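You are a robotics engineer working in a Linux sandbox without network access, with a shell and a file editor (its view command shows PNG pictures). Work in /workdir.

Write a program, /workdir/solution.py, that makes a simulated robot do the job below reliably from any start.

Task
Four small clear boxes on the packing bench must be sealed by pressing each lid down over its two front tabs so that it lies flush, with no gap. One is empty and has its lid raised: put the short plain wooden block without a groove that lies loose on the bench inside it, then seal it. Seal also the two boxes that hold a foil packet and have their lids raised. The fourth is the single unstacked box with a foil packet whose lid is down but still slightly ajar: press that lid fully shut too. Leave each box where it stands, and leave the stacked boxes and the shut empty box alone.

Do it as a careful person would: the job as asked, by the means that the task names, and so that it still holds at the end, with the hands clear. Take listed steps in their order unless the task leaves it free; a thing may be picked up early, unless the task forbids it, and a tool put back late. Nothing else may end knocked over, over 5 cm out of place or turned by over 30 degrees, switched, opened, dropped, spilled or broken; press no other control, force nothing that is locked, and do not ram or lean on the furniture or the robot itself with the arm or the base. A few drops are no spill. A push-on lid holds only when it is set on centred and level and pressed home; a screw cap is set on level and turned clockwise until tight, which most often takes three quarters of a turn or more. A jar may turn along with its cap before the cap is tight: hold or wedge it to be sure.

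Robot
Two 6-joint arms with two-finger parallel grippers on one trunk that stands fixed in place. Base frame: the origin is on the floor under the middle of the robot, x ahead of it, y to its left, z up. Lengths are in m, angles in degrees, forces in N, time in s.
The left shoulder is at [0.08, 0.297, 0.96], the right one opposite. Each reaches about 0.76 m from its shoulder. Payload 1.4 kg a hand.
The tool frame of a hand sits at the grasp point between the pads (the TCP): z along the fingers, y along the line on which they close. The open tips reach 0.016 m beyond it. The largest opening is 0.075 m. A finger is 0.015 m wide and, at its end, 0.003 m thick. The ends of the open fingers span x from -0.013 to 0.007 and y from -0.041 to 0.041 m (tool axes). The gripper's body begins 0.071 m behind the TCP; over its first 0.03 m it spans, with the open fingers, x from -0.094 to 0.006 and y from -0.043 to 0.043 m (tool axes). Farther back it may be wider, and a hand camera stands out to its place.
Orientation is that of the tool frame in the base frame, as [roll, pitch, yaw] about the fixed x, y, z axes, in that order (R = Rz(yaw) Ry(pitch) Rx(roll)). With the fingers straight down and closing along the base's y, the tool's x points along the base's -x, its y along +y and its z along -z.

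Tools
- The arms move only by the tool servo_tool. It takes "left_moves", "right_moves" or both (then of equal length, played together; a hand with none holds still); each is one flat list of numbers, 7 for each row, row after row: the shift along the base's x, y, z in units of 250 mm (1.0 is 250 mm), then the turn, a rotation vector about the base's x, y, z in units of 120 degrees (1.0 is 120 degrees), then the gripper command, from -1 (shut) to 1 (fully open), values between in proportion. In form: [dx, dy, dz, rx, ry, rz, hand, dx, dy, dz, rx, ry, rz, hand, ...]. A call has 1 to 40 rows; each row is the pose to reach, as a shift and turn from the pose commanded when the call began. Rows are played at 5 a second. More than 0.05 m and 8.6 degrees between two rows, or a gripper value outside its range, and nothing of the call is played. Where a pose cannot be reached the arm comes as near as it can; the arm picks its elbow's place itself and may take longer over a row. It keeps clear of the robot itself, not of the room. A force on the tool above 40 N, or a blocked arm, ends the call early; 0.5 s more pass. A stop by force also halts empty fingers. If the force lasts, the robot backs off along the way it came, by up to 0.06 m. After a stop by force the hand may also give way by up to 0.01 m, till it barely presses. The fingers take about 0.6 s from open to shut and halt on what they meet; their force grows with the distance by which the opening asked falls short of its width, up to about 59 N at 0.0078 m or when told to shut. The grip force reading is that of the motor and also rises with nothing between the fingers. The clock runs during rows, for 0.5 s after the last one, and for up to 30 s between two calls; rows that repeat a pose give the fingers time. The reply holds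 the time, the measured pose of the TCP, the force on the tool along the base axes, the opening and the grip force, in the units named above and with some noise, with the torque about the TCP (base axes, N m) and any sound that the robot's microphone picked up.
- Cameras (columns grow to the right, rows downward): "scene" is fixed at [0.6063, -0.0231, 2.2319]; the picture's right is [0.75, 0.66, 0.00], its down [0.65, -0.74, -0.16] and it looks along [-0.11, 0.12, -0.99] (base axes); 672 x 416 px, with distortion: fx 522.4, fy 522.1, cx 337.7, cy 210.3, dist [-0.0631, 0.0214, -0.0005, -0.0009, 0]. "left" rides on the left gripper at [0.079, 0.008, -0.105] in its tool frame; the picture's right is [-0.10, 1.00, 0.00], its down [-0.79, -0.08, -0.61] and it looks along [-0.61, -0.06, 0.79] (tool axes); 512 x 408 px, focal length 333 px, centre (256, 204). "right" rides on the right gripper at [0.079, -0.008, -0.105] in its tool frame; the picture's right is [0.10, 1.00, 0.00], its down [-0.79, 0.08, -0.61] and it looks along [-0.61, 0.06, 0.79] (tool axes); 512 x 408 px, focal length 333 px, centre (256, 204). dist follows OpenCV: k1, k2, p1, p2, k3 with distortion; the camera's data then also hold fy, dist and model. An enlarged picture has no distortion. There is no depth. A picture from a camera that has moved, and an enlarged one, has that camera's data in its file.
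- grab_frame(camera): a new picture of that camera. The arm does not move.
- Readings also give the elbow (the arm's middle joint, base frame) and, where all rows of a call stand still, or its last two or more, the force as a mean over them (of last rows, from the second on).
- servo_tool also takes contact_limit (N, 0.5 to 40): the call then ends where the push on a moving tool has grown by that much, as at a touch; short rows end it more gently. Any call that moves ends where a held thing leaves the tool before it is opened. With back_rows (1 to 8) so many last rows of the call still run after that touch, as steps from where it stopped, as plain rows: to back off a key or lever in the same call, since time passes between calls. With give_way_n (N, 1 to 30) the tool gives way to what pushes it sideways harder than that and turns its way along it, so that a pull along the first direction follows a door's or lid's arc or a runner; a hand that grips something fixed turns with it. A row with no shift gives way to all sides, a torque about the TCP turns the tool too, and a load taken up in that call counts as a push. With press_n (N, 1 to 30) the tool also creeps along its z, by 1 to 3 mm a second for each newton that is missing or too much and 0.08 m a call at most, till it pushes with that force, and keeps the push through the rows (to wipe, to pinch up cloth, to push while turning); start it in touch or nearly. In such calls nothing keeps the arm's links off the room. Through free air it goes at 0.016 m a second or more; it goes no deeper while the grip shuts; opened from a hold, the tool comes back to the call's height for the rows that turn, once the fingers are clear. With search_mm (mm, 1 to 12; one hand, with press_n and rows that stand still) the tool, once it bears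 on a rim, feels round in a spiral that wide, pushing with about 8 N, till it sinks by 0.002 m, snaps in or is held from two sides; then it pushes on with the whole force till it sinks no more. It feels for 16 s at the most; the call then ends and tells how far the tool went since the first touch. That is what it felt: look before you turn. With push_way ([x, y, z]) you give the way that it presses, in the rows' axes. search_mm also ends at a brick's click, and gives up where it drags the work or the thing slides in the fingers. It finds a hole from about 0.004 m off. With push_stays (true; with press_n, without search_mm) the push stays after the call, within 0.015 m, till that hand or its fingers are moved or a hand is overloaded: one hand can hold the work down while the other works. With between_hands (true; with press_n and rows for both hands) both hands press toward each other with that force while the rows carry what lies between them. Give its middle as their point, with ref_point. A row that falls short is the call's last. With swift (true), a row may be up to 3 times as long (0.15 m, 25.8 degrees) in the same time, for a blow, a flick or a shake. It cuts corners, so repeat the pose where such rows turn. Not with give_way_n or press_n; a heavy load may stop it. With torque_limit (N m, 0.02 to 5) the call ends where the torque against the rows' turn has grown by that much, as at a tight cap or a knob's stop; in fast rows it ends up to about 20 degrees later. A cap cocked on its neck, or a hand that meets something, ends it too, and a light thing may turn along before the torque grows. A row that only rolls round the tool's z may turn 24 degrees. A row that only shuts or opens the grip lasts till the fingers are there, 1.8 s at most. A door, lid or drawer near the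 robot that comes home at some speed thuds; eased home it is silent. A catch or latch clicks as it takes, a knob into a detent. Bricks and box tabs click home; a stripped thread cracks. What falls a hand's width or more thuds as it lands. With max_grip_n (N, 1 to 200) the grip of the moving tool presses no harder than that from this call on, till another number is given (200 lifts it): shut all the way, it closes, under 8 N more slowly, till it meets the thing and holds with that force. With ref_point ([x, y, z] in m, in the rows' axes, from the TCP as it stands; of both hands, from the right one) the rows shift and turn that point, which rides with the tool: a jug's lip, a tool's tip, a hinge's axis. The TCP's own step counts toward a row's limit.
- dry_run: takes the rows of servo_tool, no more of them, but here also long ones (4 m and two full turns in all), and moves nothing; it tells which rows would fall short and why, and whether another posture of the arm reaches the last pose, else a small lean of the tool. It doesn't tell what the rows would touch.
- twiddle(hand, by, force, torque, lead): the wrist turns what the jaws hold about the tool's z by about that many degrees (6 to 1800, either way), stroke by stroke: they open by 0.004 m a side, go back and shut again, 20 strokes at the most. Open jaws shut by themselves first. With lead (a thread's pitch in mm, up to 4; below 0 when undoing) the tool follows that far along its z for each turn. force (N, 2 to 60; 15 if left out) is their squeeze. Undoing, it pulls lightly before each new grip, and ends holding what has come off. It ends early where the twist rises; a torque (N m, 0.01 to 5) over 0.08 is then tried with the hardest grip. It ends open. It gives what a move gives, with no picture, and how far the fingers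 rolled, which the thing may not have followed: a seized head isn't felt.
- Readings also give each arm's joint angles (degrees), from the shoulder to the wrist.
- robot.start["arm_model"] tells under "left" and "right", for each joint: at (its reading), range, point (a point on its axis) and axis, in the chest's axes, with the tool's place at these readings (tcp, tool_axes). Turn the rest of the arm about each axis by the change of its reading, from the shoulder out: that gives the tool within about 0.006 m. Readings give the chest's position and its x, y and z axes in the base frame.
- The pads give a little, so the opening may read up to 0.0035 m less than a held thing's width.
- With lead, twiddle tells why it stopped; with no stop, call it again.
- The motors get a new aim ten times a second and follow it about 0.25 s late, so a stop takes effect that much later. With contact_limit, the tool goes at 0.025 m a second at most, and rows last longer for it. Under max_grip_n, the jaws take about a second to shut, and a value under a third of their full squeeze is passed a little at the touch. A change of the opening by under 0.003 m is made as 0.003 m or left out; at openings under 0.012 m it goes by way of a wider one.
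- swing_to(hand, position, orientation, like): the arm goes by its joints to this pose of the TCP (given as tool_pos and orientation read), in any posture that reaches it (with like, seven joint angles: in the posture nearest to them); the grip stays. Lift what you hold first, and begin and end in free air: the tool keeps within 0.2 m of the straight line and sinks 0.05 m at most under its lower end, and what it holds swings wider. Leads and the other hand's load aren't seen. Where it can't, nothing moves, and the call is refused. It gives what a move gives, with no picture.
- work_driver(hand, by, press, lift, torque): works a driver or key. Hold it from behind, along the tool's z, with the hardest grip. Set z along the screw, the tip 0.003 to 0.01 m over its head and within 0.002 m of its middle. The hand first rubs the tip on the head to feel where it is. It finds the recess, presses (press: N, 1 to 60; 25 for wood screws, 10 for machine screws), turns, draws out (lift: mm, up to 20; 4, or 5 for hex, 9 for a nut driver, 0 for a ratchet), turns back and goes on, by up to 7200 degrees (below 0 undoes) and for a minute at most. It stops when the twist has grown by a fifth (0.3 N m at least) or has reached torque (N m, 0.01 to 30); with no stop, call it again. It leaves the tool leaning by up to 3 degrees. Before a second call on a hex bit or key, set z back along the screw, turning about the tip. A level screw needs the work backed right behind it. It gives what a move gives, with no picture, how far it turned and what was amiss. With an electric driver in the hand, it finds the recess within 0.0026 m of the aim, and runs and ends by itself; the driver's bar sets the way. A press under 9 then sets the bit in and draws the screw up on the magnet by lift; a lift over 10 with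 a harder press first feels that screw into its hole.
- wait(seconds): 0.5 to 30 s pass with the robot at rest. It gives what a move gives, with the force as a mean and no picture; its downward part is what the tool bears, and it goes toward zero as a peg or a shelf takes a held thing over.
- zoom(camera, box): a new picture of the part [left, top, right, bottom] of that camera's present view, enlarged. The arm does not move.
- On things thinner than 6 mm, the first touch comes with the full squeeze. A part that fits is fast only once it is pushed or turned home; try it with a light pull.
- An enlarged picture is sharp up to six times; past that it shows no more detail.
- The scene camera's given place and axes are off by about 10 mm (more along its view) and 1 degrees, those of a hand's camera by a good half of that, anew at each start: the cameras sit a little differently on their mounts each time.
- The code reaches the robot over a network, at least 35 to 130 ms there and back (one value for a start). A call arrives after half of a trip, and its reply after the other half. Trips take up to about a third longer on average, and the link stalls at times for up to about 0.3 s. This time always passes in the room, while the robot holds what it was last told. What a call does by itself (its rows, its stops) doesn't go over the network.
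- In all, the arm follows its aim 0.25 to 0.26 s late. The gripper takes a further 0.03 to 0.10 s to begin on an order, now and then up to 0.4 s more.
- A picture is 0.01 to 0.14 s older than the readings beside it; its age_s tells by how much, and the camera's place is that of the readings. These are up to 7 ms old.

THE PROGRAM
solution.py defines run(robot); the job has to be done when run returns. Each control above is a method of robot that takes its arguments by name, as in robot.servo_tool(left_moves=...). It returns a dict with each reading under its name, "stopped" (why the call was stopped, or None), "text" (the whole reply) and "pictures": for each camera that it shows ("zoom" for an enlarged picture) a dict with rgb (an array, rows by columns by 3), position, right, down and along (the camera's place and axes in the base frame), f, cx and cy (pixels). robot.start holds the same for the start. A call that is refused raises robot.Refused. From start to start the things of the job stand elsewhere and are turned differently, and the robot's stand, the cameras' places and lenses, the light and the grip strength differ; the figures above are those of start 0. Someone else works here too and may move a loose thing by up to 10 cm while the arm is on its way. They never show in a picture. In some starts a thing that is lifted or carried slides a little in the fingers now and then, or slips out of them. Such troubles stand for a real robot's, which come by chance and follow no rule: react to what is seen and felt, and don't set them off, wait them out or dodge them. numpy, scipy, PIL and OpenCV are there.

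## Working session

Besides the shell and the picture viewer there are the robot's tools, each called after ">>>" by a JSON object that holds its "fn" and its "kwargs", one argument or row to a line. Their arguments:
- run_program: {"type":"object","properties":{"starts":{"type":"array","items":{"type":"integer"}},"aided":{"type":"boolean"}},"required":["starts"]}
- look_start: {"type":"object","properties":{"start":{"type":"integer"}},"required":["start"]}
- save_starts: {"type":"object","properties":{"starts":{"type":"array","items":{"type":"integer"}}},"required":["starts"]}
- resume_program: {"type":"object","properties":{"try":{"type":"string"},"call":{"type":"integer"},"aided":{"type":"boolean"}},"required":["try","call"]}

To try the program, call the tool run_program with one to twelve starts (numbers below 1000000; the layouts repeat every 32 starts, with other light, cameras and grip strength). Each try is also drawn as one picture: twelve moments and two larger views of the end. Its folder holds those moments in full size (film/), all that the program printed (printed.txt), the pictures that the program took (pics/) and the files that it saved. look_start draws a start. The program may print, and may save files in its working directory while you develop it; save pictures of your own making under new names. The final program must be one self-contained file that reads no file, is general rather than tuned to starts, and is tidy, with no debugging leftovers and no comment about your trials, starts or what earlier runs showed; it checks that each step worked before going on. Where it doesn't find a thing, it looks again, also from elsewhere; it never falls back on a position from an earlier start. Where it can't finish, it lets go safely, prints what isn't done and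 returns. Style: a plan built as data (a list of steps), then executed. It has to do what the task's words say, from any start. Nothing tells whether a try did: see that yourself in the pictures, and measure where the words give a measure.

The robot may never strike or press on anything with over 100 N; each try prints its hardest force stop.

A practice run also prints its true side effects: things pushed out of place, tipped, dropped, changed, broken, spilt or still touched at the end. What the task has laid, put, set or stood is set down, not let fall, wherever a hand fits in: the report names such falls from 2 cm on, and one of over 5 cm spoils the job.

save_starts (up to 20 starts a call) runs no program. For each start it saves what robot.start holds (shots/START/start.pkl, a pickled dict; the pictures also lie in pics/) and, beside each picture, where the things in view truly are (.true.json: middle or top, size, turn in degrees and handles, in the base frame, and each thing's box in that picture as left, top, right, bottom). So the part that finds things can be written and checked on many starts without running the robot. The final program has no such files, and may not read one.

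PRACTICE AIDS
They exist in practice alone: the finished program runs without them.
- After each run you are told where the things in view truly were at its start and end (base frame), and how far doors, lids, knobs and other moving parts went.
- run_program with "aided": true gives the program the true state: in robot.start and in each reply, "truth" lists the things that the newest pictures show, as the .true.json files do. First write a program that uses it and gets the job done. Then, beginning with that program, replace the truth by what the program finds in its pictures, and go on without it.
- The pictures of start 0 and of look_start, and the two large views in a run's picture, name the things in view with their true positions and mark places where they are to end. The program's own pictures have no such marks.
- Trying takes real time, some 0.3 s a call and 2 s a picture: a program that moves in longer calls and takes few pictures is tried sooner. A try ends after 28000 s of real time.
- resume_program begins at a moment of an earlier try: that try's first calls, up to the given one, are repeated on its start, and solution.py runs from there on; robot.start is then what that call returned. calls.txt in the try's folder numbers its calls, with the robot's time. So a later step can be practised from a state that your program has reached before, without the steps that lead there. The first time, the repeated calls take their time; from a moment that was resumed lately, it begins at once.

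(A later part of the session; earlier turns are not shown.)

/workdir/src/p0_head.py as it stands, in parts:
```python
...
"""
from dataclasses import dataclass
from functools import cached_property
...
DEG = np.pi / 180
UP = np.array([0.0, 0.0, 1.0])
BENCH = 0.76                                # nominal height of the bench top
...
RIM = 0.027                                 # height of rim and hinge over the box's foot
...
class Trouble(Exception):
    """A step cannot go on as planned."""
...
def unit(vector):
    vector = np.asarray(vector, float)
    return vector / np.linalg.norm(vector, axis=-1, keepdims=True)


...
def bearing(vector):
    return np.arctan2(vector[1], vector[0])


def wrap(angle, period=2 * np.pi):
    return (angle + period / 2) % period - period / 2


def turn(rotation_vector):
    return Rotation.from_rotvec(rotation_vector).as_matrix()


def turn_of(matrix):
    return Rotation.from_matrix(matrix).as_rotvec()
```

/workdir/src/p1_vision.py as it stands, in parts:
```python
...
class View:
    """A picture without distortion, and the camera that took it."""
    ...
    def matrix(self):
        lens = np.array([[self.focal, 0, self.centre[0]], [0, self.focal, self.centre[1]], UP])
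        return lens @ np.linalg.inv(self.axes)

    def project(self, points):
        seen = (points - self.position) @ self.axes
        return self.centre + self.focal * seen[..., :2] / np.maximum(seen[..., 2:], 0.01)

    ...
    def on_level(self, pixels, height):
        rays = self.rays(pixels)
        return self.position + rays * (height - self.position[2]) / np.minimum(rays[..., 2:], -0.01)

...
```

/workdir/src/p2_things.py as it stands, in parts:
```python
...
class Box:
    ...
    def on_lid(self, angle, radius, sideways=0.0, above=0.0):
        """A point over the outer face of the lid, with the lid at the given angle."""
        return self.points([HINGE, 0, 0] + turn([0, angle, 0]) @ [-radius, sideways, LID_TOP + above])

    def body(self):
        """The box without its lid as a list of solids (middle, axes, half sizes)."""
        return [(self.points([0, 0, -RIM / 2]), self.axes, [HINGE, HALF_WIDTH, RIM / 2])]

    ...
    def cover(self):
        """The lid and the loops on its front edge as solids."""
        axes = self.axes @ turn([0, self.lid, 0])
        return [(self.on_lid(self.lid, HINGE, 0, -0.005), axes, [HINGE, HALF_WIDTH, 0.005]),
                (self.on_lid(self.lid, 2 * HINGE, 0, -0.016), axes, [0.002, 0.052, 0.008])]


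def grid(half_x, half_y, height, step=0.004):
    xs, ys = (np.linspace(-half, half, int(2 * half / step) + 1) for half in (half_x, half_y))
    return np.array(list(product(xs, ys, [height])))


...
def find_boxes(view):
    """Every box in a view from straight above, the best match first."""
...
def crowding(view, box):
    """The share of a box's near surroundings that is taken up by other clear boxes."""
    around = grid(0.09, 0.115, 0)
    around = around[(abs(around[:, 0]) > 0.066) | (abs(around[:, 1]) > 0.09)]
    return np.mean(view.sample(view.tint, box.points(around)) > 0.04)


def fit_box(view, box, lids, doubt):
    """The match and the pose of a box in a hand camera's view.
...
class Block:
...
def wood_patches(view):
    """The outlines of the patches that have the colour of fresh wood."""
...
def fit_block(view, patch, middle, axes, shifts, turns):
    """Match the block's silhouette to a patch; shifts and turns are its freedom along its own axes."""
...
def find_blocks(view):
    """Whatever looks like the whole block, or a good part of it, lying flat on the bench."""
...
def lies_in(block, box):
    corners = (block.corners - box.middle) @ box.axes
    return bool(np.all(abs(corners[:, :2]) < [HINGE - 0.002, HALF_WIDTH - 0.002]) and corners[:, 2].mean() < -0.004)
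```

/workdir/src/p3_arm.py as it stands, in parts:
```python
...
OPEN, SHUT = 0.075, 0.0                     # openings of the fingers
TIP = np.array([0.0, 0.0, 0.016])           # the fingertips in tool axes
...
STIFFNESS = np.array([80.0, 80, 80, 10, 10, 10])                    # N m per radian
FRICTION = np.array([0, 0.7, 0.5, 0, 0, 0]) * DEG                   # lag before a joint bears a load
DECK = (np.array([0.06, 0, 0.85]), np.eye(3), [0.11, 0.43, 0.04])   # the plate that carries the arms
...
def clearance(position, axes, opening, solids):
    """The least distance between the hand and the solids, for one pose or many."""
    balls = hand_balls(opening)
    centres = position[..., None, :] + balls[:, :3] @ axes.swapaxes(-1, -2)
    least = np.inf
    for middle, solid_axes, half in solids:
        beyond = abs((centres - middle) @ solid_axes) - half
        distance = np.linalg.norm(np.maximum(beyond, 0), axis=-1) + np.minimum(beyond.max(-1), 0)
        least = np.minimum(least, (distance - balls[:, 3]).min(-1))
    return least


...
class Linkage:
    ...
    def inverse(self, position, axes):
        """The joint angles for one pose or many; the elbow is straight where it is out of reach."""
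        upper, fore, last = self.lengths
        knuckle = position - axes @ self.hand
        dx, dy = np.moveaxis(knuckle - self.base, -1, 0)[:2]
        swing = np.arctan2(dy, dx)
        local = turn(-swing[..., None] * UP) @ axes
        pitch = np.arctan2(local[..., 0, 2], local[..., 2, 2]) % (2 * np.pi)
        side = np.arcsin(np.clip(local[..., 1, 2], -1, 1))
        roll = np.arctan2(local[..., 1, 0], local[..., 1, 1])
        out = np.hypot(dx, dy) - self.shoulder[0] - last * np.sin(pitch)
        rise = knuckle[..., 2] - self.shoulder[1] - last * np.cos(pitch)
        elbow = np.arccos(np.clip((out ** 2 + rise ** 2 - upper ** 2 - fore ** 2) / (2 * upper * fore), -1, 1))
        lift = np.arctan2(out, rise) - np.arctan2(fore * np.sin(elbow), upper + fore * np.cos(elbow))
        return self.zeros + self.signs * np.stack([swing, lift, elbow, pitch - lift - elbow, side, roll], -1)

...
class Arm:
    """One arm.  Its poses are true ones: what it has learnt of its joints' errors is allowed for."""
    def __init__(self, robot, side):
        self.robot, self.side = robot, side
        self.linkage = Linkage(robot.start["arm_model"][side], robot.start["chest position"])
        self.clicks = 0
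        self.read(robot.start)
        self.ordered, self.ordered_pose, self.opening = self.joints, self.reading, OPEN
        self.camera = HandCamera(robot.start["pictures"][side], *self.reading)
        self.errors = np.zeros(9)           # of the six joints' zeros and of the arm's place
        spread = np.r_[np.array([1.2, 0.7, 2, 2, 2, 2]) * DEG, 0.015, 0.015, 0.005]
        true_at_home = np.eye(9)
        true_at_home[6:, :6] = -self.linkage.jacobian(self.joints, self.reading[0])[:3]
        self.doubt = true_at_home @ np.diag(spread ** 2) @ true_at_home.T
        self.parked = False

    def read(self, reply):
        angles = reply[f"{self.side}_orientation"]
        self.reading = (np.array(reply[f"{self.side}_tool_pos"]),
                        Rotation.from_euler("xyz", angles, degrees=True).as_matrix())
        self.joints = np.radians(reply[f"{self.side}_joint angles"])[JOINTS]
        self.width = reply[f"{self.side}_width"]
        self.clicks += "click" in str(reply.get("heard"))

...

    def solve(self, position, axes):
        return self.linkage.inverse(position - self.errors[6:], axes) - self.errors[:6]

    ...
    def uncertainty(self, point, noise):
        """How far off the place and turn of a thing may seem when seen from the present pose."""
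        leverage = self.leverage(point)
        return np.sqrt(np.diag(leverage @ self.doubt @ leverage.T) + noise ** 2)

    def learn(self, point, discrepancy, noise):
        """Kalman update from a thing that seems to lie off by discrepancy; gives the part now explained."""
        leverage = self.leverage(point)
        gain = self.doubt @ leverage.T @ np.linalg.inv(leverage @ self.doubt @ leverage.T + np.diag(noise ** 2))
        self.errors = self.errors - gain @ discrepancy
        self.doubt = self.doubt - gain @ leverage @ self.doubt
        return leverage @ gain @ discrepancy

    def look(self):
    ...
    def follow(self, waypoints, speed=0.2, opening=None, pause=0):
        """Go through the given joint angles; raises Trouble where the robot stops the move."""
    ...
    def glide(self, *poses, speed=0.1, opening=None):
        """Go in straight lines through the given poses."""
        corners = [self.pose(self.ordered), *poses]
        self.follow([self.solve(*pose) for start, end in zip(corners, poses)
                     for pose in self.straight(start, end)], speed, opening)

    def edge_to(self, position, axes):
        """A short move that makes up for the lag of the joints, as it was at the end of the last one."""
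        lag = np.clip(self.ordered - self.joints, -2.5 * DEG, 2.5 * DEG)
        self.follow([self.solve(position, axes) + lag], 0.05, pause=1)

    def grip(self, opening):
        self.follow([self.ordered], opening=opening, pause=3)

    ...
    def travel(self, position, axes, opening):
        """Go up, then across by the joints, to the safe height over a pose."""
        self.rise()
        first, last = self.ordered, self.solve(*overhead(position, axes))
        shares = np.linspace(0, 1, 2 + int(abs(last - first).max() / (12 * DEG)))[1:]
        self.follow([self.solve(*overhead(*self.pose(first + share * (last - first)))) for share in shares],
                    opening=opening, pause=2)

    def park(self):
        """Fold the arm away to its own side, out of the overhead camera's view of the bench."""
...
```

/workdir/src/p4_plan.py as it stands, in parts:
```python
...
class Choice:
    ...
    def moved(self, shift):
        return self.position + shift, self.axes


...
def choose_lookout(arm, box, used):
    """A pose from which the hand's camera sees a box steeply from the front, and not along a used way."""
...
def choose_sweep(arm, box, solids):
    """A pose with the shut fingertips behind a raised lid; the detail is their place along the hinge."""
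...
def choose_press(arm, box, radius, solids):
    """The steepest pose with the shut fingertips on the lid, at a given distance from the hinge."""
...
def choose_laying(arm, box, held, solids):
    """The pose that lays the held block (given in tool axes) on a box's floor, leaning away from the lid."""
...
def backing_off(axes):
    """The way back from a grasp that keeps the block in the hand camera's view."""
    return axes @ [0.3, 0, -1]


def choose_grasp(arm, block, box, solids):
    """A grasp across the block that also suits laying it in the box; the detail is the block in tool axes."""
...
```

```bash
cd /workdir/src && cat > p5_job.py <<'E'
# ---------------------------------------------------------------- the steps

AREA = (0.08, 1.1, -0.75, 0.8)              # x and y limits of what is searched from above
PIXEL = 0.0012                              # size of a pixel in the view from above
AJAR = 3.8 * DEG                            # a lid that rests on its tabs
CARRY_HEIGHT = BENCH + 0.058                # of the block's middle: just clear of a rim
PRESS_RADII = (0.072, 0.077, 0.072, 0.08)   # nearer to the front edge, a push would tip the box
SEEING_NOISE = np.r_[0.008, 0.008, 0.004, np.array([0.7, 0.7, 1.0]) * DEG]


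class Job:
    """The two arms, what is known about the things on the bench, and the steps that act on them."""

    def __init__(self, robot):
        self.robot = robot
        self.arms = [Arm(robot, side) for side in ("left", "right")]
        self.boxes, self.block = [], None

    def solids(self, but=None):
        return [DECK] + [solid for box in self.boxes if box is not but for solid in box.body() + box.cover()]

    def take_arm(self, choose):
        """The arm whose choice is the cheaper one, with the other arm out of its way."""
        costs = [choose(arm).cost + 0.3 * arm.parked for arm in self.arms]
        if min(costs) >= IMPOSSIBLE:
            raise Trouble("it is out of reach")
        arm, other = self.arms[::1 if costs[0] <= costs[1] else -1]
        other.park()
        return arm

    # Looking

    def view_from_above(self, extra_tiles=0):
        """Enlarged pieces of the overhead picture, joined into one view straight down."""
        for arm in self.arms:
            arm.park()
        scene = View(self.robot.start["pictures"]["scene"])
        near, far, right, left = AREA
        x, y, z = scene.position
        size = int((left - right) / PIXEL), int((far - near) / PIXEL)
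        view = View(dict(rgb=np.zeros((size[1], size[0], 3), np.uint8), position=scene.position,
                         right=[0, -1, 0], down=[-1, 0, 0], along=-UP,
                         f=(z - BENCH - RIM) / PIXEL, cx=(left - y) / PIXEL, cy=(far - x) / PIXEL))
        places = grid((far - near) / 2, (left - right) / 2, BENCH, 0.03) + [(far + near) / 2, (left + right) / 2, 0]
        places = places[self.distance(places) < 0.95]
        count = int(np.ceil(np.median((places - scene.position) @ scene.axes[:, 2]) / scene.focal / 0.0013))
        whole = np.array(scene.rgb.shape[1::-1])
        tile = whole / (count + extra_tiles)
        cells, hits = np.unique(scene.project(places) // tile, axis=0, return_counts=True)
        for corner in cells[hits > 3] * tile:
            if np.all(corner >= 0) and np.all(corner < whole - 1):
                limits = np.clip([corner - [6, 4], corner + tile + [6, 4]], 0, whole).astype(int)
                piece = View(self.robot.zoom(camera="scene", box=limits.ravel().tolist())["pictures"]["zoom"])
                cv2.warpPerspective(piece.rgb, view.matrix() @ np.linalg.inv(piece.matrix()), size, view.rgb,
                                    cv2.INTER_LINEAR, cv2.BORDER_TRANSPARENT)
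        return view

    def distance(self, points):
        """The level distance from the nearer arm's base."""
        return np.min([np.linalg.norm((points - arm.linkage.base)[..., :2], axis=-1) for arm in self.arms], axis=0)

    def loose_block(self, view):
        blocks = [block for block in find_blocks(view) if block.misfit < 0.003 and self.distance(block.middle) < 0.72]
        return min(blocks, key=lambda block: block.misfit, default=None)

    def survey(self):
        """Find the block and the boxes of the job: the empty open one, two open ones with foil, the ajar one."""
        for extra_tiles in range(3):
            view = self.view_from_above(extra_tiles)
            single = [box for box in find_boxes(view)
                      if box.score > 0.8 and crowding(view, box) < 0.12 and self.distance(box.middle) < 0.85]
            empty = [box for box in single if box.raised and not box.foil][:1]
            filled = [box for box in single if box.raised and box.foil][:2]
            ajar = [box for box in single if box.foil and not box.raised][:1]
            self.boxes, self.block = empty + filled + ajar, self.loose_block(view)
            if len(self.boxes) == 4 and self.block:
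                break
        for box in self.boxes:
            box.middle = view.on_level(view.project(box.middle), BENCH + RIM)
            if not box.raised:
                box.lid = AJAR
                box.yaw += np.pi * (box.axes[:, 0] @ box.middle < 0)
        return empty, filled, ajar

    def inspect(self, arm, box, lids):
        """Measure a box with the hand's camera; its being level on the bench also calibrates the arm."""
        used = []
        for _ in range(3):
            lookout = choose_lookout(arm, box, used)
            used.append(lookout.detail)
            arm.travel(lookout.position, lookout.axes, OPEN)
            view = arm.look()
            doubt = arm.uncertainty(box.middle, SEEING_NOISE)
            match, pose = fit_box(view, box, lids, doubt)
            if match > 0.16:
                discrepancy = pose[:6] - np.r_[box.middle[:2], BENCH + RIM, 0, 0, box.yaw]
                noise = np.where(abs(discrepancy) > 3 * doubt, 10, 1) * SEEING_NOISE
                pose[:6] -= arm.learn(pose[:3], discrepancy, noise)
                box.middle, box.yaw, box.lid = pose[:3], pose[5], pose[6]
                return view
        raise Trouble("the hand's camera does not show the box")

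    def sight_block(self, arm):
        """Take a new picture of the block; tells whether the whole of it was seen."""
        blocks = [block for block in find_blocks(arm.look())
                  if block.misfit < 0.012 and np.linalg.norm(block.middle - self.block.middle) < 0.15]
        if not blocks:
            raise Trouble("the block is not where it was")
        self.block = min(blocks, key=lambda block: block.misfit)
        return self.block.misfit < 0.002

    @staticmethod
    def sight_held(arm, held):
        """Where the block now sits in the fingers, in tool axes."""
        view = arm.look()
        if not 0.016 < arm.width < 0.03:
            raise Trouble("the block is not in the fingers")
        position, axes = arm.pose()
        middle = position + axes @ held.middle
        for patch in wood_patches(view):
            if cv2.pointPolygonTest(patch, view.project(middle).tolist(), False) > 0:
                block = fit_block(view, patch, middle, axes @ held.axes, [0.015, 0.001, 0.004], [1e-6, 8 * DEG, 1e-6])
                if block.misfit < 0.003:
                    return Block((block.middle - position) @ axes, axes.T @ block.axes, block.misfit)
        return held

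    # Moving the block

    def pick_block(self, arm, box):
        """Close in on the block, with a new picture at every stage, and grip it."""
        stages = (0.15, 0.05, 0.0)
        stage = 0
        for _ in range(10):
            grasp = choose_grasp(arm, self.block, box, self.solids(box))
            if grasp.cost >= IMPOSSIBLE:
                raise Trouble("the block is out of reach")
            hover = grasp.moved(stages[stage] * backing_off(grasp.axes))
            position, axes = arm.pose()
            turning = np.linalg.norm(turn_of(grasp.axes @ axes.T))
            if stage == 0 or turning > 30 * DEG or np.linalg.norm((hover[0] - position)[:2]) > 0.04:
                arm.travel(*hover, OPEN)
            if stage > 0:
                arm.glide(hover, opening=OPEN)
            before = self.block
            if not self.sight_block(arm):
                stage = 0
            elif stage == 0 or np.linalg.norm(self.block.middle - before.middle) > 0.015:
                stage = 1
            else:
                twist = turn(UP * wrap(bearing(self.block.axes[:, 0]) - bearing(before.axes[:, 0]), np.pi))
                position, axes = self.block.middle + twist @ (grasp.position - before.middle), twist @ grasp.axes
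                arm.glide((position + 0.035 * backing_off(axes), axes), opening=AROUND_BLOCK)
                for way_back in (0.024, 0.01, 0.0):
                    arm.edge_to(position + way_back * backing_off(axes), axes)
                before = self.block
                self.sight_block(arm)
                if np.linalg.norm(self.block.middle - before.middle) < 0.012:
                    arm.grip(SHUT)
                    return self.sight_held(arm, grasp.detail)
                arm.glide(hover)
                stage = 0
        raise Trouble("the block could not be lined up")

    def lay_block(self, arm, box, held):
        """Carry the block low to the box's front, in under the lid and down onto its floor."""
        def at_carry_height(position, axes):
            return position + UP * (CARRY_HEIGHT - (position + axes @ held.middle)[2]), axes

        arm.glide(at_carry_height(*arm.pose()))
        for way_out in (0.075, 0.0):
            laying = choose_laying(arm, box, held, self.solids(box))
            arm.glide(at_carry_height(*laying.moved(-way_out * box.axes[:, 0])))
            held = self.sight_held(arm, held)
        laying = choose_laying(arm, box, held, self.solids(box))
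        for height in (0.028, 0.012, 0.0):
            arm.edge_to(*laying.moved(height * UP))
        arm.grip(OFF_BLOCK)
        arm.glide(laying.moved(0.02 * UP - 0.05 * laying.axes[:, 2]),
                  laying.moved(0.04 * UP - 0.08 * laying.axes[:, 2] - 0.02 * box.axes[:, 0]))

    def put_block_in(self, box, attempt):
        def inside(view):
            return any(block.misfit < 0.004 and lies_in(block, box) for block in find_blocks(view))

        arm = self.take_arm(lambda arm: choose_grasp(arm, self.block, box, self.solids(box)))
        if not inside(self.inspect(arm, box, [box.lid])):
            self.lay_block(arm, box, self.pick_block(arm, box))
            if not inside(self.inspect(arm, box, [box.lid])):
                raise Trouble("the block is not seen in the box")

    # Shutting a lid

    def lower_lid(self, box, attempt):
        """Push the raised lid over from behind and follow it down."""
        arm = self.take_arm(lambda arm: choose_sweep(arm, box, self.solids(box)))
        self.inspect(arm, box, [box.lid, AJAR])
        if not box.raised:
            return
        sweep = choose_sweep(arm, box, self.solids(box))
        arm.travel(sweep.position, sweep.axes, SHUT)
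        arm.glide(sweep.moved(0.045 * UP))
        for height in (0.03, 0.0):
            arm.edge_to(*sweep.moved(height * UP))
        arm.glide(*[(box.on_lid(angle, SWEEP_RADIUS, sweep.detail, 0.003) - sweep.axes @ TIP, sweep.axes)
                    for angle in np.linspace(box.lid, 15 * DEG, 8)], speed=0.05)
        arm = self.take_arm(lambda arm: choose_press(arm, replace(box, lid=AJAR), PRESS_RADII[0], self.solids(box)))
        self.inspect(arm, box, [AJAR, box.lid])
        if box.raised:
            raise Trouble("the lid is still raised")

    def press_lid(self, box, attempt):
        """Press the lid with a force that grows step by step until its tabs click."""
        radius = PRESS_RADII[attempt]
        arm = self.take_arm(lambda arm: choose_press(arm, box, radius, self.solids(box)))
        self.inspect(arm, box, [AJAR])
        press = choose_press(arm, box, radius, self.solids(box))
        clicks = arm.clicks
        arm.travel(press.position, press.axes, SHUT)
        arm.glide(press.moved(0.035 * UP))
        for height in (0.02, 0.007):
            arm.edge_to(*press.moved(height * UP))
        spot = press.position + press.axes @ TIP
        leverage = arm.leverage(spot)[:3, :6]
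        give = (0.05 * box.axes[:, 0] - UP) @ leverage / STIFFNESS      # radians for each newton
        arm.edge_to(*press.moved(UP * max(-0.015, 3 * leverage[2] @ give)))
        rest, touch = arm.joints + FRICTION * np.sign(give), arm.tip()
        for force in np.arange(3, 33, 2):
            if arm.clicks > clicks or np.linalg.norm((arm.tip() - touch)[:2]) > 0.012 or abs(force * give[3]) > 24 * DEG:
                break
            arm.follow([rest + force * give], 0.075)
        arm.follow([rest], 0.15)
        arm.glide(press.moved(0.04 * UP))
        if arm.clicks == clicks:
            raise Trouble("the tabs did not click")
        box.lid = 0.0


# ---------------------------------------------------------------- the plan

@dataclass
class Step:
    what: str
    action: object
    box: Box


def make_plan(job):
    empty, filled, ajar = job.survey()
    plan = [Step("put the block into the empty box", job.put_block_in, box) for box in empty]
    for name, box in zip(("the empty box", "the first open box with foil", "the second open box with foil"),
                         empty + sorted(filled, key=lambda box: box.middle[1])):
        plan += [Step(f"lower the lid of {name}", job.lower_lid, box), Step(f"press the lid of {name}", job.press_lid, box)]
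    return plan + [Step("press the lid of the ajar box", job.press_lid, box) for box in ajar]


def run(robot):
    job = Job(robot)
    failed = []
    for step in make_plan(job):
        if any(other.box is step.box for other in failed):
            failed.append(step)
            continue
        for attempt in range(len(PRESS_RADII)):
            try:
                step.action(step.box, attempt)
                print("done:", step.what)
                break
            except Trouble as trouble:
                print(f"could not {step.what}: {trouble}")
                if step.action == job.put_block_in:
                    job.block = job.loose_block(job.view_from_above()) or job.block
        else:
            failed.append(step)
    for arm in job.arms:
        arm.park()
    for step in failed:
        print("not done:", step.what)
E
sed -i 's/^from dataclasses import dataclass/from dataclasses import dataclass, replace/' p0_head.py
python3 - <<'E'
s=open('p3_arm.py').read()
s=s.replace('''    def solve(self, position, axes):''','''    def tip(self):
        position, axes = self.pose()
        return position + axes @ TIP

    def solve(self, position, axes):''')
s=s.replace('''    for middle, solid_axes, half in solids:
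        beyond''','''    for middle, solid_axes, half in solids:
        if np.max(abs((position - middle) @ solid_axes) - half, axis=-1).min() > 0.2:
            continue
        beyond''')
open('p3_arm.py','w').write(s)
E
cat > /workdir/dev/harness.py <<'E'

# ======== DEV HARNESS
import pickle, time, traceback
np.set_printoptions(precision=3,suppress=True,linewidth=250)
_N=dict(A='top box of the fourth front stack from the left li',B='top box of the third front stack from the left lid',C='single packed box lid',E='reserve clear box lid',K='highest block of the red basin')
_TT={}; _D=[]; _LOG=open('log.txt','w'); _S={}; _T=[0]
def log(*a): print('%5.1f'%_T[0],*a,file=_LOG,flush=True)
def mm(v): return np.round(np.asarray(v)*1000).astype(int)
def dg(v): return np.round(np.asarray(v)/DEG,1)
def tx(k):
    t=_TT.get(_N[k])
    if not t: return None
    back=np.cross(unit(t['axis']),UP); return np.r_[np.array(t['pivot'])-.052*back,0,0,bearing(back),np.radians(t['now'])]
def nm(box):
    c=[k for k in 'ABCE' if tx(k) is not None and np.linalg.norm((tx(k)[:3]-box.middle)[:2])<.1]; return c[0] if c else '?'
class _R:
    def __init__(s,r): s.r=r; s.start=r.start; s.Refused=r.Refused; s.keep(r.start)
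    def keep(s,o):
        _T[0]=o.get('t',_T[0]); _S['last']=o
        for t in o.get('truth',[]):
            k=t['name']+('#top' if 'top' in t else ''); old=_TT.get(k); f='pivot' if 'pivot' in t else 'centre'
            if old and k in _N.values() and np.linalg.norm(np.array(old[f])-t[f])>.0025: log('   MOVED',[a for a in _N if _N[a]==k][0],mm(np.array(t[f])-old[f]),'z',t[f][2])
            _TT[k]=t
        if o.get('heard') or o.get('stopped'): log('   HEARD',o.get('heard'),'STOP',o.get('stopped'))
    def __getattr__(s,n):
        def f(**kw):
            o=getattr(s.r,n)(**kw); s.keep(o); return o
        return f
def _pic(v): return dict(rgb=cv2.imencode('.png',v.rgb)[1],position=v.position,right=v.axes[:,0],down=v.axes[:,1],along=v.axes[:,2],f=v.focal,cx=v.centre[0]+.5,cy=v.centre[1]+.5)
def _wrap(owner,name,after):
    f=owner[name] if isinstance(owner,dict) else getattr(owner,name)
    def g(*a,**k):
        o=f(*a,**k); after(o,*a,**k); return o
    if isinstance(owner,dict): owner[name]=g
    else: setattr(owner,name,staticmethod(g) if isinstance(owner.__dict__[name],staticmethod) else g)
def _fit(o,view,box,lids,doubt):
    k=nm(box); _D.append(dict(tag='look'+k,pic=_pic(view),box=dict(vars(box)),lids=lids,doubt=doubt,x=o[1].copy(),sc=o[0],true=None if k=='?' else tx(k)))
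    log('fit',k,'%.2f'%o[0],'d',mm(o[1][:3]-box.middle),dg(o[1][3:6]-[0,0,box.yaw]),'lid',dg(o[1][6]),'dist %.2f'%np.linalg.norm(view.position-box.middle),'dep %.0f'%(np.arcsin(unit(view.position-box.middle)[2])/DEG))
_wrap(globals(),'fit_box',_fit)
def _ins(o,job,arm,box,*a,**kw):
    k=nm(box); log('  insp',arm.side,'err',None if k=='?' else (mm(box.middle-tx(k)[:3]),float(dg(wrap(box.yaw-tx(k)[5]))),float(dg(tx(k)[6]))),'dq',dg(arm.errors[:6]),mm(arm.errors[6:]),'mount',mm(arm.camera.shift))
_wrap(Job,'inspect',_ins)
def _fb(o,view):
    t=_TT.get(_N['K']); _D.append(dict(tag='top' if view.rgb.shape[1]>1000 else 'blocks',pic=_pic(view),true=t,TT=dict(_TT)))
    log('blocks',[(mm(b.middle-(t['centre'] if t else 0)).tolist(),float(dg(wrap(bearing(b.axes[:,0])-(t['yaw']*DEG if t else 0),np.pi))),round(float(b.misfit)*1000,1)) for b in o])
_wrap(globals(),'find_blocks',_fb)
_wrap(globals(),'find_boxes',lambda o,v:[log('box',nm(b),b.middle,dg(wrap(b.yaw)),dg(b.lid),'%.2f'%b.score,b.foil,'%.2f'%crowding(v,b)) for b in o[:7]])
_wrap(Job,'sight_held',lambda o,arm,held:log('held',mm(o.middle),'change',mm(o.middle-held.middle),dg(turn_of(o.axes@held.axes.T)),'misfit %.1f'%(o.misfit*1000),'w',arm.width))
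_wrap(Arm,'edge_to',lambda o,a,p,R:log('  edge',a.side,p,'off',mm(a.pose()[0]-p),dg(turn_of(a.pose()[1]@R.T)),'tilt %.0f'%(np.arccos(min(1,-R[2,2]))/DEG),'lag',dg(a.ordered-a.joints),'F',_S['last'].get(a.side+'_force')))
def _fol(o,a,w,speed=.2,*x,**k):
    if speed==.075: log('  push tip',mm(a.tip()),'q',dg(a.joints),'lag',dg(a.ordered-a.joints),'F',_S['last'].get(a.side+'_force'),[float(dg(tx(k)[6])) for k in 'EBAC' if tx(k) is not None])
_wrap(Arm,'follow',_fol)
_run=run; _print=print
def run(robot):
    t=time.time(); c=time.process_time()
    def pr(*a,**k):
        if 'file' in k: return _print(*a,**k)
        log('>>',*a)
        if a[0]!='done:': _print(*a)
    globals()['print']=pr
    try: _run(_R(robot))
    except Exception: _print(traceback.format_exc()[-700:])
    pickle.dump(dict(D=_D,TT=_TT),open('data.pkl','wb')); _print('real %.0f cpu %.0f'%(time.time()-t,time.process_time()-c))
E
cat > /workdir/build.sh <<'E'
#!/bin/sh
cd /workdir; if [ "$1" = dev ]; then cat src/p*.py dev/harness.py > solution.py; else cat src/p*.py > solution.py; fi; python3 -m py_compile solution.py && wc -l solution.py
E
chmod +x /workdir/build.sh; /workdir/build.sh dev
```

```text
1144 solution.py
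```

>>> {"fn": "run_program", "kwargs": {
  "starts": [4,22],
  "aided": true
}}

```text
start 4: the program ran to its end; ended at 22 s after 8 calls; force stops 0; side effects: none; picture: runs/011_start4/film.png
truly, at the start (base frame, m): highest block of the red basin middle [0.433, -0.137, 0.771], turned -166.0 degrees; reserve clear box top [0.596, -0.099, 0.763], turned -52.0 degrees; reserve clear box lid middle [0.639, -0.066, 0.841], turned to 85.0 degrees (shut 0.0, open 175.0); top box of the fourth front stack from the left li middle [0.354, 0.27, 0.841], turned to 80.0 degrees (shut 0.0, open 175.0); top box of the third front stack from the left lid middle [0.475, 0.085, 0.841], turned to 80.0 degrees (shut 0.0, open 175.0); single packed box lid middle [0.759, 0.358, 0.801], turned to 3.8 degrees (shut 0.0, open 175.0); boxed foil packet middle [0.318, 0.242, 0.775], turned -52.0 degrees; top box of the fourth front stack from the left middle [0.314, 0.238, 0.773], turned -52.0 degrees; boxed foil packet middle [0.434, 0.053, 0.775], turned -52.0 degrees; top box of the third front stack from the left middle [0.435, 0.053, 0.773], turned -52.0 degrees; long foil scrap middle [0.327, 0.357, 0.761], its own corners [[0.3, 0.37, 0.76], [0.337, 0.329, 0.76], [0.354, 0.345, 0.76], [0.317, 0.385, 0.76]], 100% lying open; empty clear box lid middle [0.42, 0.411, 0.794], turned to 0.0 degrees (shut 0.0, open 175.0); teal flowered mat middle [0.51, 0.308, 0.762], its own corners [[0.39, 0.31, 0.762], [0.47, 0.197, 0.762], [0.626, 0.306, 0.762], [0.547, 0.419, 0.762]], 100% lying open; empty clear box middle [0.419, 0.411, 0.774], turned -143.0 degrees; used foil sheet middle [0.246, 0.488, 0.777], its own corners [[0.171, 0.493, 0.771], [0.259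, 0.409, 0.763], [0.313, 0.479, 0.785], [0.24, 0.569, 0.79]], 100% lying open; blue flowered mat middle [0.602, 0.189, 0.762], its own corners [[0.483, 0.196, 0.762], [0.567, 0.078, 0.762], [0.718, 0.183, 0.762], [0.635, 0.301, 0.762]], 100% lying open
truly, at the end (base frame, m): highest block of the red basin middle [0.433, -0.137, 0.771], turned -166.0 degrees; reserve clear box top [0.596, -0.099, 0.763], turned -52.0 degrees; reserve clear box lid middle [0.639, -0.066, 0.841], turned to 85.0 degrees (shut 0.0, open 175.0); top box of the fourth front stack from the left li middle [0.354, 0.27, 0.841], turned to 80.0 degrees (shut 0.0, open 175.0); top box of the third front stack from the left lid middle [0.475, 0.085, 0.841], turned to 80.0 degrees (shut 0.0, open 175.0); single packed box lid middle [0.759, 0.358, 0.801], turned to 3.8 degrees (shut 0.0, open 175.0); reserve clear box middle [0.595, -0.1, 0.773], turned -52.0 degrees; square foil scrap middle [0.657, -0.016, 0.763], its own corners [[0.655, 0.006, 0.76], [0.635, -0.021, 0.76], [0.658, -0.038, 0.764], [0.678, -0.011, 0.765]], 100% lying open; boxed foil packet middle [0.434, 0.053, 0.775], turned -52.0 degrees; loose foil packet middle [0.637, 0.052, 0.771], turned 37.0 degrees; top box of the third front stack from the left middle [0.435, 0.053, 0.773], turned -52.0 degrees; half-round grooved block middle [0.806, -0.023, 0.9], turned -165.0 degrees; grooved block middle [0.827, -0.121, 0.883], turned -57.0 degrees; half-round grooved block middle [0.833, -0.124, 0.9], turned -63.0 degrees; used foil sheet middle [0.172, 0.538, 0.761], its own corners [[0.215, 0.627, 0.776], [0.084, 0.499, 0.737], [0.129, 0.449, 0.747], [0.26, 0.578, 0.788]], 100% lying open; half-round grooved block middle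 [0.823, -0.048, 0.882], turned -176.0 degrees
truly, parts that move: reserve clear box lid turns from 0 (shut) to 175 (open) degrees: 85 at the start, 85 to 85 on the way, 85 at the end; top box of the fourth front stack from the left li turns from 0 (shut) to 175 (open) degrees: 80 at the start, 80 to 80 on the way, 80 at the end; top box of the third front stack from the left lid turns from 0 (shut) to 175 (open) degrees: 80 at the start, 80 to 80 on the way, 80 at the end; single packed box lid turns from 0 (shut) to 175 (open) degrees: 3.8 at the start, 3.8 to 3.8 on the way, 3.8 at the end; empty clear box lid turns from 0 (shut) to 175 (open) degrees: 0 at the start, 0 to 0 on the way, 0 at the end; large clear box lid turns from 0 (shut) to 175 (open) degrees: -0 at the start, -0 to -0 on the way, -0 at the end; large clear box lid turns from 0 (shut) to 175 (open) degrees: -0 at the start, -0 to -0 on the way, -0 at the end
y: _run(_R(robot))
         ~~~~^^^^^^^^^^^
  File "solution.py", line 1069, in run
    step.action(step.box, attempt)
    ~~~~~~~~~~~^^^^^^^^^^^^^^^^^^^
  File "solution.py", line 990, in put_block_in
    if not inside(self.inspect(arm, box, [box.lid])):
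                  ~~~~~~~~~~~~^^^^^^^^^^^^^^^^^^^^^
  File "solution.py", line 1114, in g
    o=f(*a,**k); after(o,*a,**k); return o
  File "solution.py", line 896, in inspect
    view = arm.look()
  File "solution.py", line 605, in look
    self.read(reply)
    ~~~~~~~~~^^^^^^^
  File "solution.py", line 562, in read
    angles = reply[f"{self.side}_orientation"]
             ~~~~~^^^^^^^^^^^^^^^^^^^^^^^^^^^^
KeyError: 'right_orientation'

real 26 cpu 6

start 22: the program ran to its end; ended at 23 s after 12 calls; force stops 0; side effects: none; picture: runs/011_start22/film.png
truly, at the start (base frame, m): highest block of the red basin middle [0.209, -0.25, 0.771], turned 43.0 degrees; reserve clear box top [0.352, -0.156, 0.763], turned -92.0 degrees; reserve clear box lid middle [0.406, -0.158, 0.841], turned to 85.0 degrees (shut 0.0, open 175.0); top box of the fourth front stack from the left li middle [0.405, 0.282, 0.841], turned to 80.0 degrees (shut 0.0, open 175.0); top box of the third front stack from the left lid middle [0.378, 0.063, 0.841], turned to 80.0 degrees (shut 0.0, open 175.0); single packed box lid middle [0.771, 0.088, 0.801], turned to 3.8 degrees (shut 0.0, open 175.0); boxed foil packet middle [0.326, 0.065, 0.775], turned -92.0 degrees; top box of the third front stack from the left middle [0.327, 0.065, 0.773], turned -92.0 degrees; boxed foil packet middle [0.359, 0.284, 0.775], turned -92.0 degrees; reserve clear box middle [0.35, -0.156, 0.773], turned -92.0 degrees; top box of the fourth front stack from the left middle [0.354, 0.284, 0.773], turned -92.0 degrees; square foil scrap middle [0.452, -0.132, 0.763], its own corners [[0.465, -0.114, 0.76], [0.432, -0.122, 0.76], [0.439, -0.149, 0.764], [0.472, -0.141, 0.765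]], 100% lying open; blue flowered mat middle [0.542, 0.061, 0.762], its own corners [[0.456, 0.142, 0.762], [0.443, -0.002, 0.762], [0.627, -0.019, 0.762], [0.64, 0.125, 0.762]], 100% lying open; loose foil packet middle [0.481, -0.067, 0.771], turned -3.0 degrees; teal flowered mat middle [0.548, 0.211, 0.762], its own corners [[0.459, 0.29, 0.762], [0.447, 0.151, 0.762], [0.636, 0.134, 0.762], [0.648, 0.272, 0.762]], 100% lying open; half-round grooved block middle [0.562, -0.233, 0.9], turned 155.0 degrees
truly, at the end (base frame, m): highest block of the red basin middle [0.209, -0.25, 0.771], turned 43.0 degrees; reserve clear box top [0.352, -0.156, 0.763], turned -92.0 degrees; reserve clear box lid middle [0.406, -0.158, 0.841], turned to 85.0 degrees (shut 0.0, open 175.0); top box of the fourth front stack from the left li middle [0.405, 0.282, 0.841], turned to 80.0 degrees (shut 0.0, open 175.0); top box of the third front stack from the left lid middle [0.378, 0.063, 0.841], turned to 80.0 degrees (shut 0.0, open 175.0); single packed box lid middle [0.771, 0.088, 0.801], turned to 3.8 degrees (shut 0.0, open 175.0); reserve clear box middle [0.35, -0.156, 0.773], turned -92.0 degrees; square foil scrap middle [0.452, -0.132, 0.763], its own corners [[0.465, -0.114, 0.76], [0.432, -0.122, 0.76], [0.439, -0.149, 0.764], [0.472, -0.141, 0.765]], 100% lying open; grooved block middle [0.514, -0.322, 0.883], turned -97.0 degrees; half-round grooved block middle [0.562, -0.233, 0.9], turned 155.0 degrees; half-round grooved block middle [0.517, -0.328, 0.9], turned -103.0 degrees; half-round grooved block middle [0.558, -0.263, 0.882], turned 144.0 degrees; loose foil packet middle [0.481, -0.067, 0.771], turned -3.0 degrees; grooved block middle [0.575, -0.205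, 0.869], turned -4.0 degrees; grooved block middle [0.575, -0.209, 0.847], turned 0.0 degrees; grooved block middle [0.59, -0.221, 0.895], turned -25.0 degrees
truly, parts that move: reserve clear box lid turns from 0 (shut) to 175 (open) degrees: 85 at the start, 85 to 85 on the way, 85 at the end; top box of the fourth front stack from the left li turns from 0 (shut) to 175 (open) degrees: 80 at the start, 80 to 80 on the way, 80 at the end; top box of the third front stack from the left lid turns from 0 (shut) to 175 (open) degrees: 80 at the start, 80 to 80 on the way, 80 at the end; single packed box lid turns from 0 (shut) to 175 (open) degrees: 3.8 at the start, 3.8 to 3.8 on the way, 3.8 at the end
y: _run(_R(robot))
         ~~~~^^^^^^^^^^^
  File "solution.py", line 1069, in run
    step.action(step.box, attempt)
    ~~~~~~~~~~~^^^^^^^^^^^^^^^^^^^
  File "solution.py", line 990, in put_block_in
    if not inside(self.inspect(arm, box, [box.lid])):
                  ~~~~~~~~~~~~^^^^^^^^^^^^^^^^^^^^^
  File "solution.py", line 1114, in g
    o=f(*a,**k); after(o,*a,**k); return o
  File "solution.py", line 896, in inspect
    view = arm.look()
  File "solution.py", line 605, in look
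    self.read(reply)
    ~~~~~~~~~^^^^^^^
  File "solution.py", line 562, in read
    angles = reply[f"{self.side}_orientation"]
             ~~~~~^^^^^^^^^^^^^^^^^^^^^^^^^^^^
KeyError: 'right_orientation'

real 29 cpu 6
```

```bash
cd /workdir && cat build.sh && wc -l src/*.py dev/harness.py && cat src/p0_head.py src/p1_vision.py
```

```text
#!/bin/sh
cd /workdir; if [ "$1" = dev ]; then cat src/p*.py dev/harness.py > solution.py; else cat src/p*.py > solution.py; fi; python3 -m py_compile solution.py && wc -l solution.py
   56 src/p0_head.py
  168 src/p1_vision.py
  182 src/p2_things.py
  273 src/p3_arm.py
  125 src/p4_plan.py
  277 src/p5_job.py
   63 dev/harness.py
 1144 total
"""Put the loose block into the empty clear box, then seal the four boxes.

The overhead camera finds the things, a hand camera measures each one again just before it is
touched, and every step of the plan is checked by sight, by the grip's width or by the click of
the tabs.  Lengths are in metres and angles in radians.
"""
from dataclasses import dataclass, replace
from functools import cached_property
from itertools import product

import cv2
import numpy as np
from scipy.spatial.transform import Rotation

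DEG = np.pi / 180
UP = np.array([0.0, 0.0, 1.0])

BENCH = 0.76                                # nominal height of the bench top
BLOCK = np.array([0.095, 0.025, 0.022])     # length, width and height of the block
HINGE = 0.052                               # from a box's middle back to its hinge
HALF_WIDTH = 0.0755                         # half of a box's length along the hinge
RIM = 0.027                                 # height of rim and hinge over the box's foot
LID_TOP = 0.008                             # height of a shut lid's face over the hinge


class Trouble(Exception):
    """A step cannot go on as planned."""


# ---------------------------------------------------------------- geometry

def unit(vector):
    vector = np.asarray(vector, float)
    return vector / np.linalg.norm(vector, axis=-1, keepdims=True)


def heading(angle):
    return np.array([np.cos(angle), np.sin(angle), 0.0])


def bearing(vector):
    return np.arctan2(vector[1], vector[0])


def wrap(angle, period=2 * np.pi):
    return (angle + period / 2) % period - period / 2


def turn(rotation_vector):
    return Rotation.from_rotvec(rotation_vector).as_matrix()


def turn_of(matrix):
    return Rotation.from_matrix(matrix).as_rotvec()


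# ---------------------------------------------------------------- pictures

DIRECTIONS = 12                             # line directions that are told apart in a picture


class View:
    """A picture without distortion, and the camera that took it."""

    def __init__(self, picture):
        self.rgb = picture["rgb"]
        self.position = np.array(picture["position"], float)
        self.axes = np.column_stack([picture["right"], picture["down"], picture["along"]])
        self.focal = picture["f"]
        self.centre = np.array([picture["cx"], picture["cy"]]) - 0.5

    def matrix(self):
        lens = np.array([[self.focal, 0, self.centre[0]], [0, self.focal, self.centre[1]], UP])
        return lens @ np.linalg.inv(self.axes)

    def project(self, points):
        seen = (points - self.position) @ self.axes
        return self.centre + self.focal * seen[..., :2] / np.maximum(seen[..., 2:], 0.01)

    def rays(self, pixels):
        return (pixels - self.centre) / self.focal @ self.axes[:, :2].T + self.axes[:, 2]

    def on_level(self, pixels, height):
        rays = self.rays(pixels)
        return self.position + rays * (height - self.position[2]) / np.minimum(rays[..., 2:], -0.01)

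    @cached_property
    def colour(self):
        """Logarithmic colour, balanced so that the grey bench is zero."""
        logs = np.log(cv2.GaussianBlur(self.rgb.astype(np.float32), (0, 0), 0.6) + 20)
        light = logs.mean(2)
        grey = (light >= np.median(light)) & (np.ptp(logs, axis=2) < 0.2)
        return logs - np.median(logs[grey | ~grey.any()], axis=0)

    @cached_property
    def tint(self):
        """How much of the plastic's faint lavender each pixel shows."""
        tint = self.colour @ np.float32([0.3, -1.0, 0.7])
        return np.clip(tint, -0.02, 0.3) * np.clip((self.colour.mean(2) + 0.9) / 0.3, 0, 1)

    @cached_property
    def lines(self):
        """For each direction, a map from 0 to 1 of thin lavender lines: the edges of the boxes."""
        rows, columns = np.mgrid[-9:10, -9:10].astype(np.float32)
        maps = []
        for angle in np.arange(DIRECTIONS) * np.pi / DIRECTIONS:
            along = columns * np.cos(angle) + rows * np.sin(angle)
            across = rows * np.cos(angle) - columns * np.sin(angle)
            kernels = [np.exp(-along ** 2 / 18 - (across - side) ** 2) for side in (0, 3, -3)]
            middle, *sides = (cv2.filter2D(self.tint, -1, k / k.sum()) for k in kernels)
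            steps = middle - np.array(sides)
            ridge = np.maximum(steps.min(0) + 0.15 * np.minimum(steps.max(0), 0.08) - 0.002, 0)
            maps.append(ridge / (ridge + 0.015) * np.clip(middle / 0.02, 0, 1))
        return np.array(maps, np.float32)

    @cached_property
    def coarse_lines(self):
        return np.array([cv2.pyrDown(each) for each in self.lines])

    def strokes(self, points, tangents):
        """The pixels and the direction numbers of short pieces of line."""
        pixels = self.project(points)
        way = self.project(points + 0.002 * tangents) - pixels
        return pixels, np.round(np.arctan2(way[..., 1], way[..., 0]) * DIRECTIONS / np.pi) % DIRECTIONS

    def support(self, points, tangents):
        """How well the picture shows each piece of line of each of several outlines."""
        pixels, direction = self.strokes(points, tangents)
        height, width = self.rgb.shape[:2]
        column, row = np.moveaxis(pixels, -1, 0).astype(np.float32)
        row = np.where((row >= 0) & (row < height - 1), row + np.float32(direction * height), -9)
        return cv2.remap(self.lines.reshape(-1, width), column, row, cv2.INTER_LINEAR)

    def votes(self, points, tangents, anchor):
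        """The support of one outline with its anchor at every second pixel of the picture."""
        pixels, direction = self.strokes(points, tangents)
        offsets = np.round((pixels - self.project(anchor)) / 2).astype(int)
        total = np.zeros_like(self.coarse_lines[0])
        height, width = total.shape
        for (du, dv), k in zip(offsets, direction.astype(int)):
            if abs(du) < width and abs(dv) < height:
                source = self.coarse_lines[k, max(dv, 0):height + dv, max(du, 0):width + du]
                total[max(-dv, 0):height - dv, max(-du, 0):width - du] += source
        return total / len(points)

    def sample(self, image, points):
        pixels = np.float32(self.project(points))
        values = cv2.remap(np.float32(image), pixels.reshape(-1, *pixels.shape[-2:]), None, cv2.INTER_LINEAR)
        return values.reshape(points.shape[:-1] + image.shape[2:])


def maximise(score, start, spread, samples=150, rounds=16):
    """Cross-entropy search; score rates many vectors at once.  Gives the best score and vector."""
    random = np.random.default_rng(0)
    mean, cover = start, np.diag(np.square(spread))
    best = score(start[None])[0], start
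    for _ in range(rounds):
        tried = random.multivariate_normal(mean, cover, samples, method="eigh")
        scores = score(tried)
        elite = np.argsort(-scores)[:samples // 10]
        if scores[elite[0]] > best[0]:
            best = scores[elite[0]], tried[elite[0]]
        steps = tried[elite] - mean
        mean, cover = tried[elite].mean(0), 0.3 * cover + 0.7 * steps.T @ steps / len(elite)
    return best


# ---------------------------------------------------------------- the boxes

# The edges of a box as rounded rectangles: half depth, half width, corner radius, height over the hinge.
EDGES = {
    "rim": (0.0508, 0.0755, 0.0125, -0.0022),
    "foot": (0.0462, 0.0714, 0.0102, -0.0244),
    "floor": (0.0362, 0.0615, 0.0072, -0.0266),
    "lid rim": (0.0505, 0.0758, 0.0135, 0.0007),
    "lid top": (0.0480, 0.0727, 0.0117, 0.0065),
    "lid panel": (0.0343, 0.0573, 0.0068, 0.0075),
}


class Outline:
    """Points and tangents along some of a box's edges.

    A pose is the middle of the rim (3), the box's tilt about x and y, the bearing of its hinge
    side and the lid's angle.
    """

    def __init__(self, names):
        points, tangents, on_lid = [], [], []
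        for name, side in product(names, range(4)):
            depth, width, radius, height = EDGES[name]
            out, half, count = (width, depth, 10) if side % 2 else (depth, width, 16)
            pieces = [(y, 0.0) for y in np.linspace(radius - half, half - radius, count)]
            pieces += [(half - radius, 30 * DEG), (half - radius, 60 * DEG)]
            quarter = turn(UP * side * 90 * DEG)
            for y, angle in pieces:
                points.append(quarter @ ([out - radius, y, height] + radius * heading(angle)))
                tangents.append(quarter @ heading(angle + 90 * DEG))
                on_lid.append(name.startswith("lid"))
        self.points = np.array(points) - [HINGE, 0, 0]
        self.tangents, self.on_lid = np.array(tangents), np.array(on_lid)

    def at(self, poses):
        body = turn(poses[:, 3:6] * [1, 1, 0]) @ turn(poses[:, 3:6] * UP)
        lid = body @ turn(poses[:, 6:] * [0, 1, 0])
        points, tangents = (
            np.concatenate([each[~self.on_lid] @ body.swapaxes(1, 2),
                            each[self.on_lid] @ lid.swapaxes(1, 2)], axis=1)
            for each in (self.points, self.tangents))
        return points + (poses[:, :3] + HINGE * body[:, :, 0])[:, None], tangents

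    def match(self, view, poses):
        return view.support(*self.at(poses)).mean(1)

    def votes(self, view, pose):
        points, tangents = self.at(pose[None])
        return view.votes(points[0], tangents[0], pose[:3])


RIM_OUTLINE = Outline(["rim"])
EMPTY_OUTLINE = Outline(EDGES)
FILLED_OUTLINE = Outline([name for name in EDGES if name != "floor"])
```

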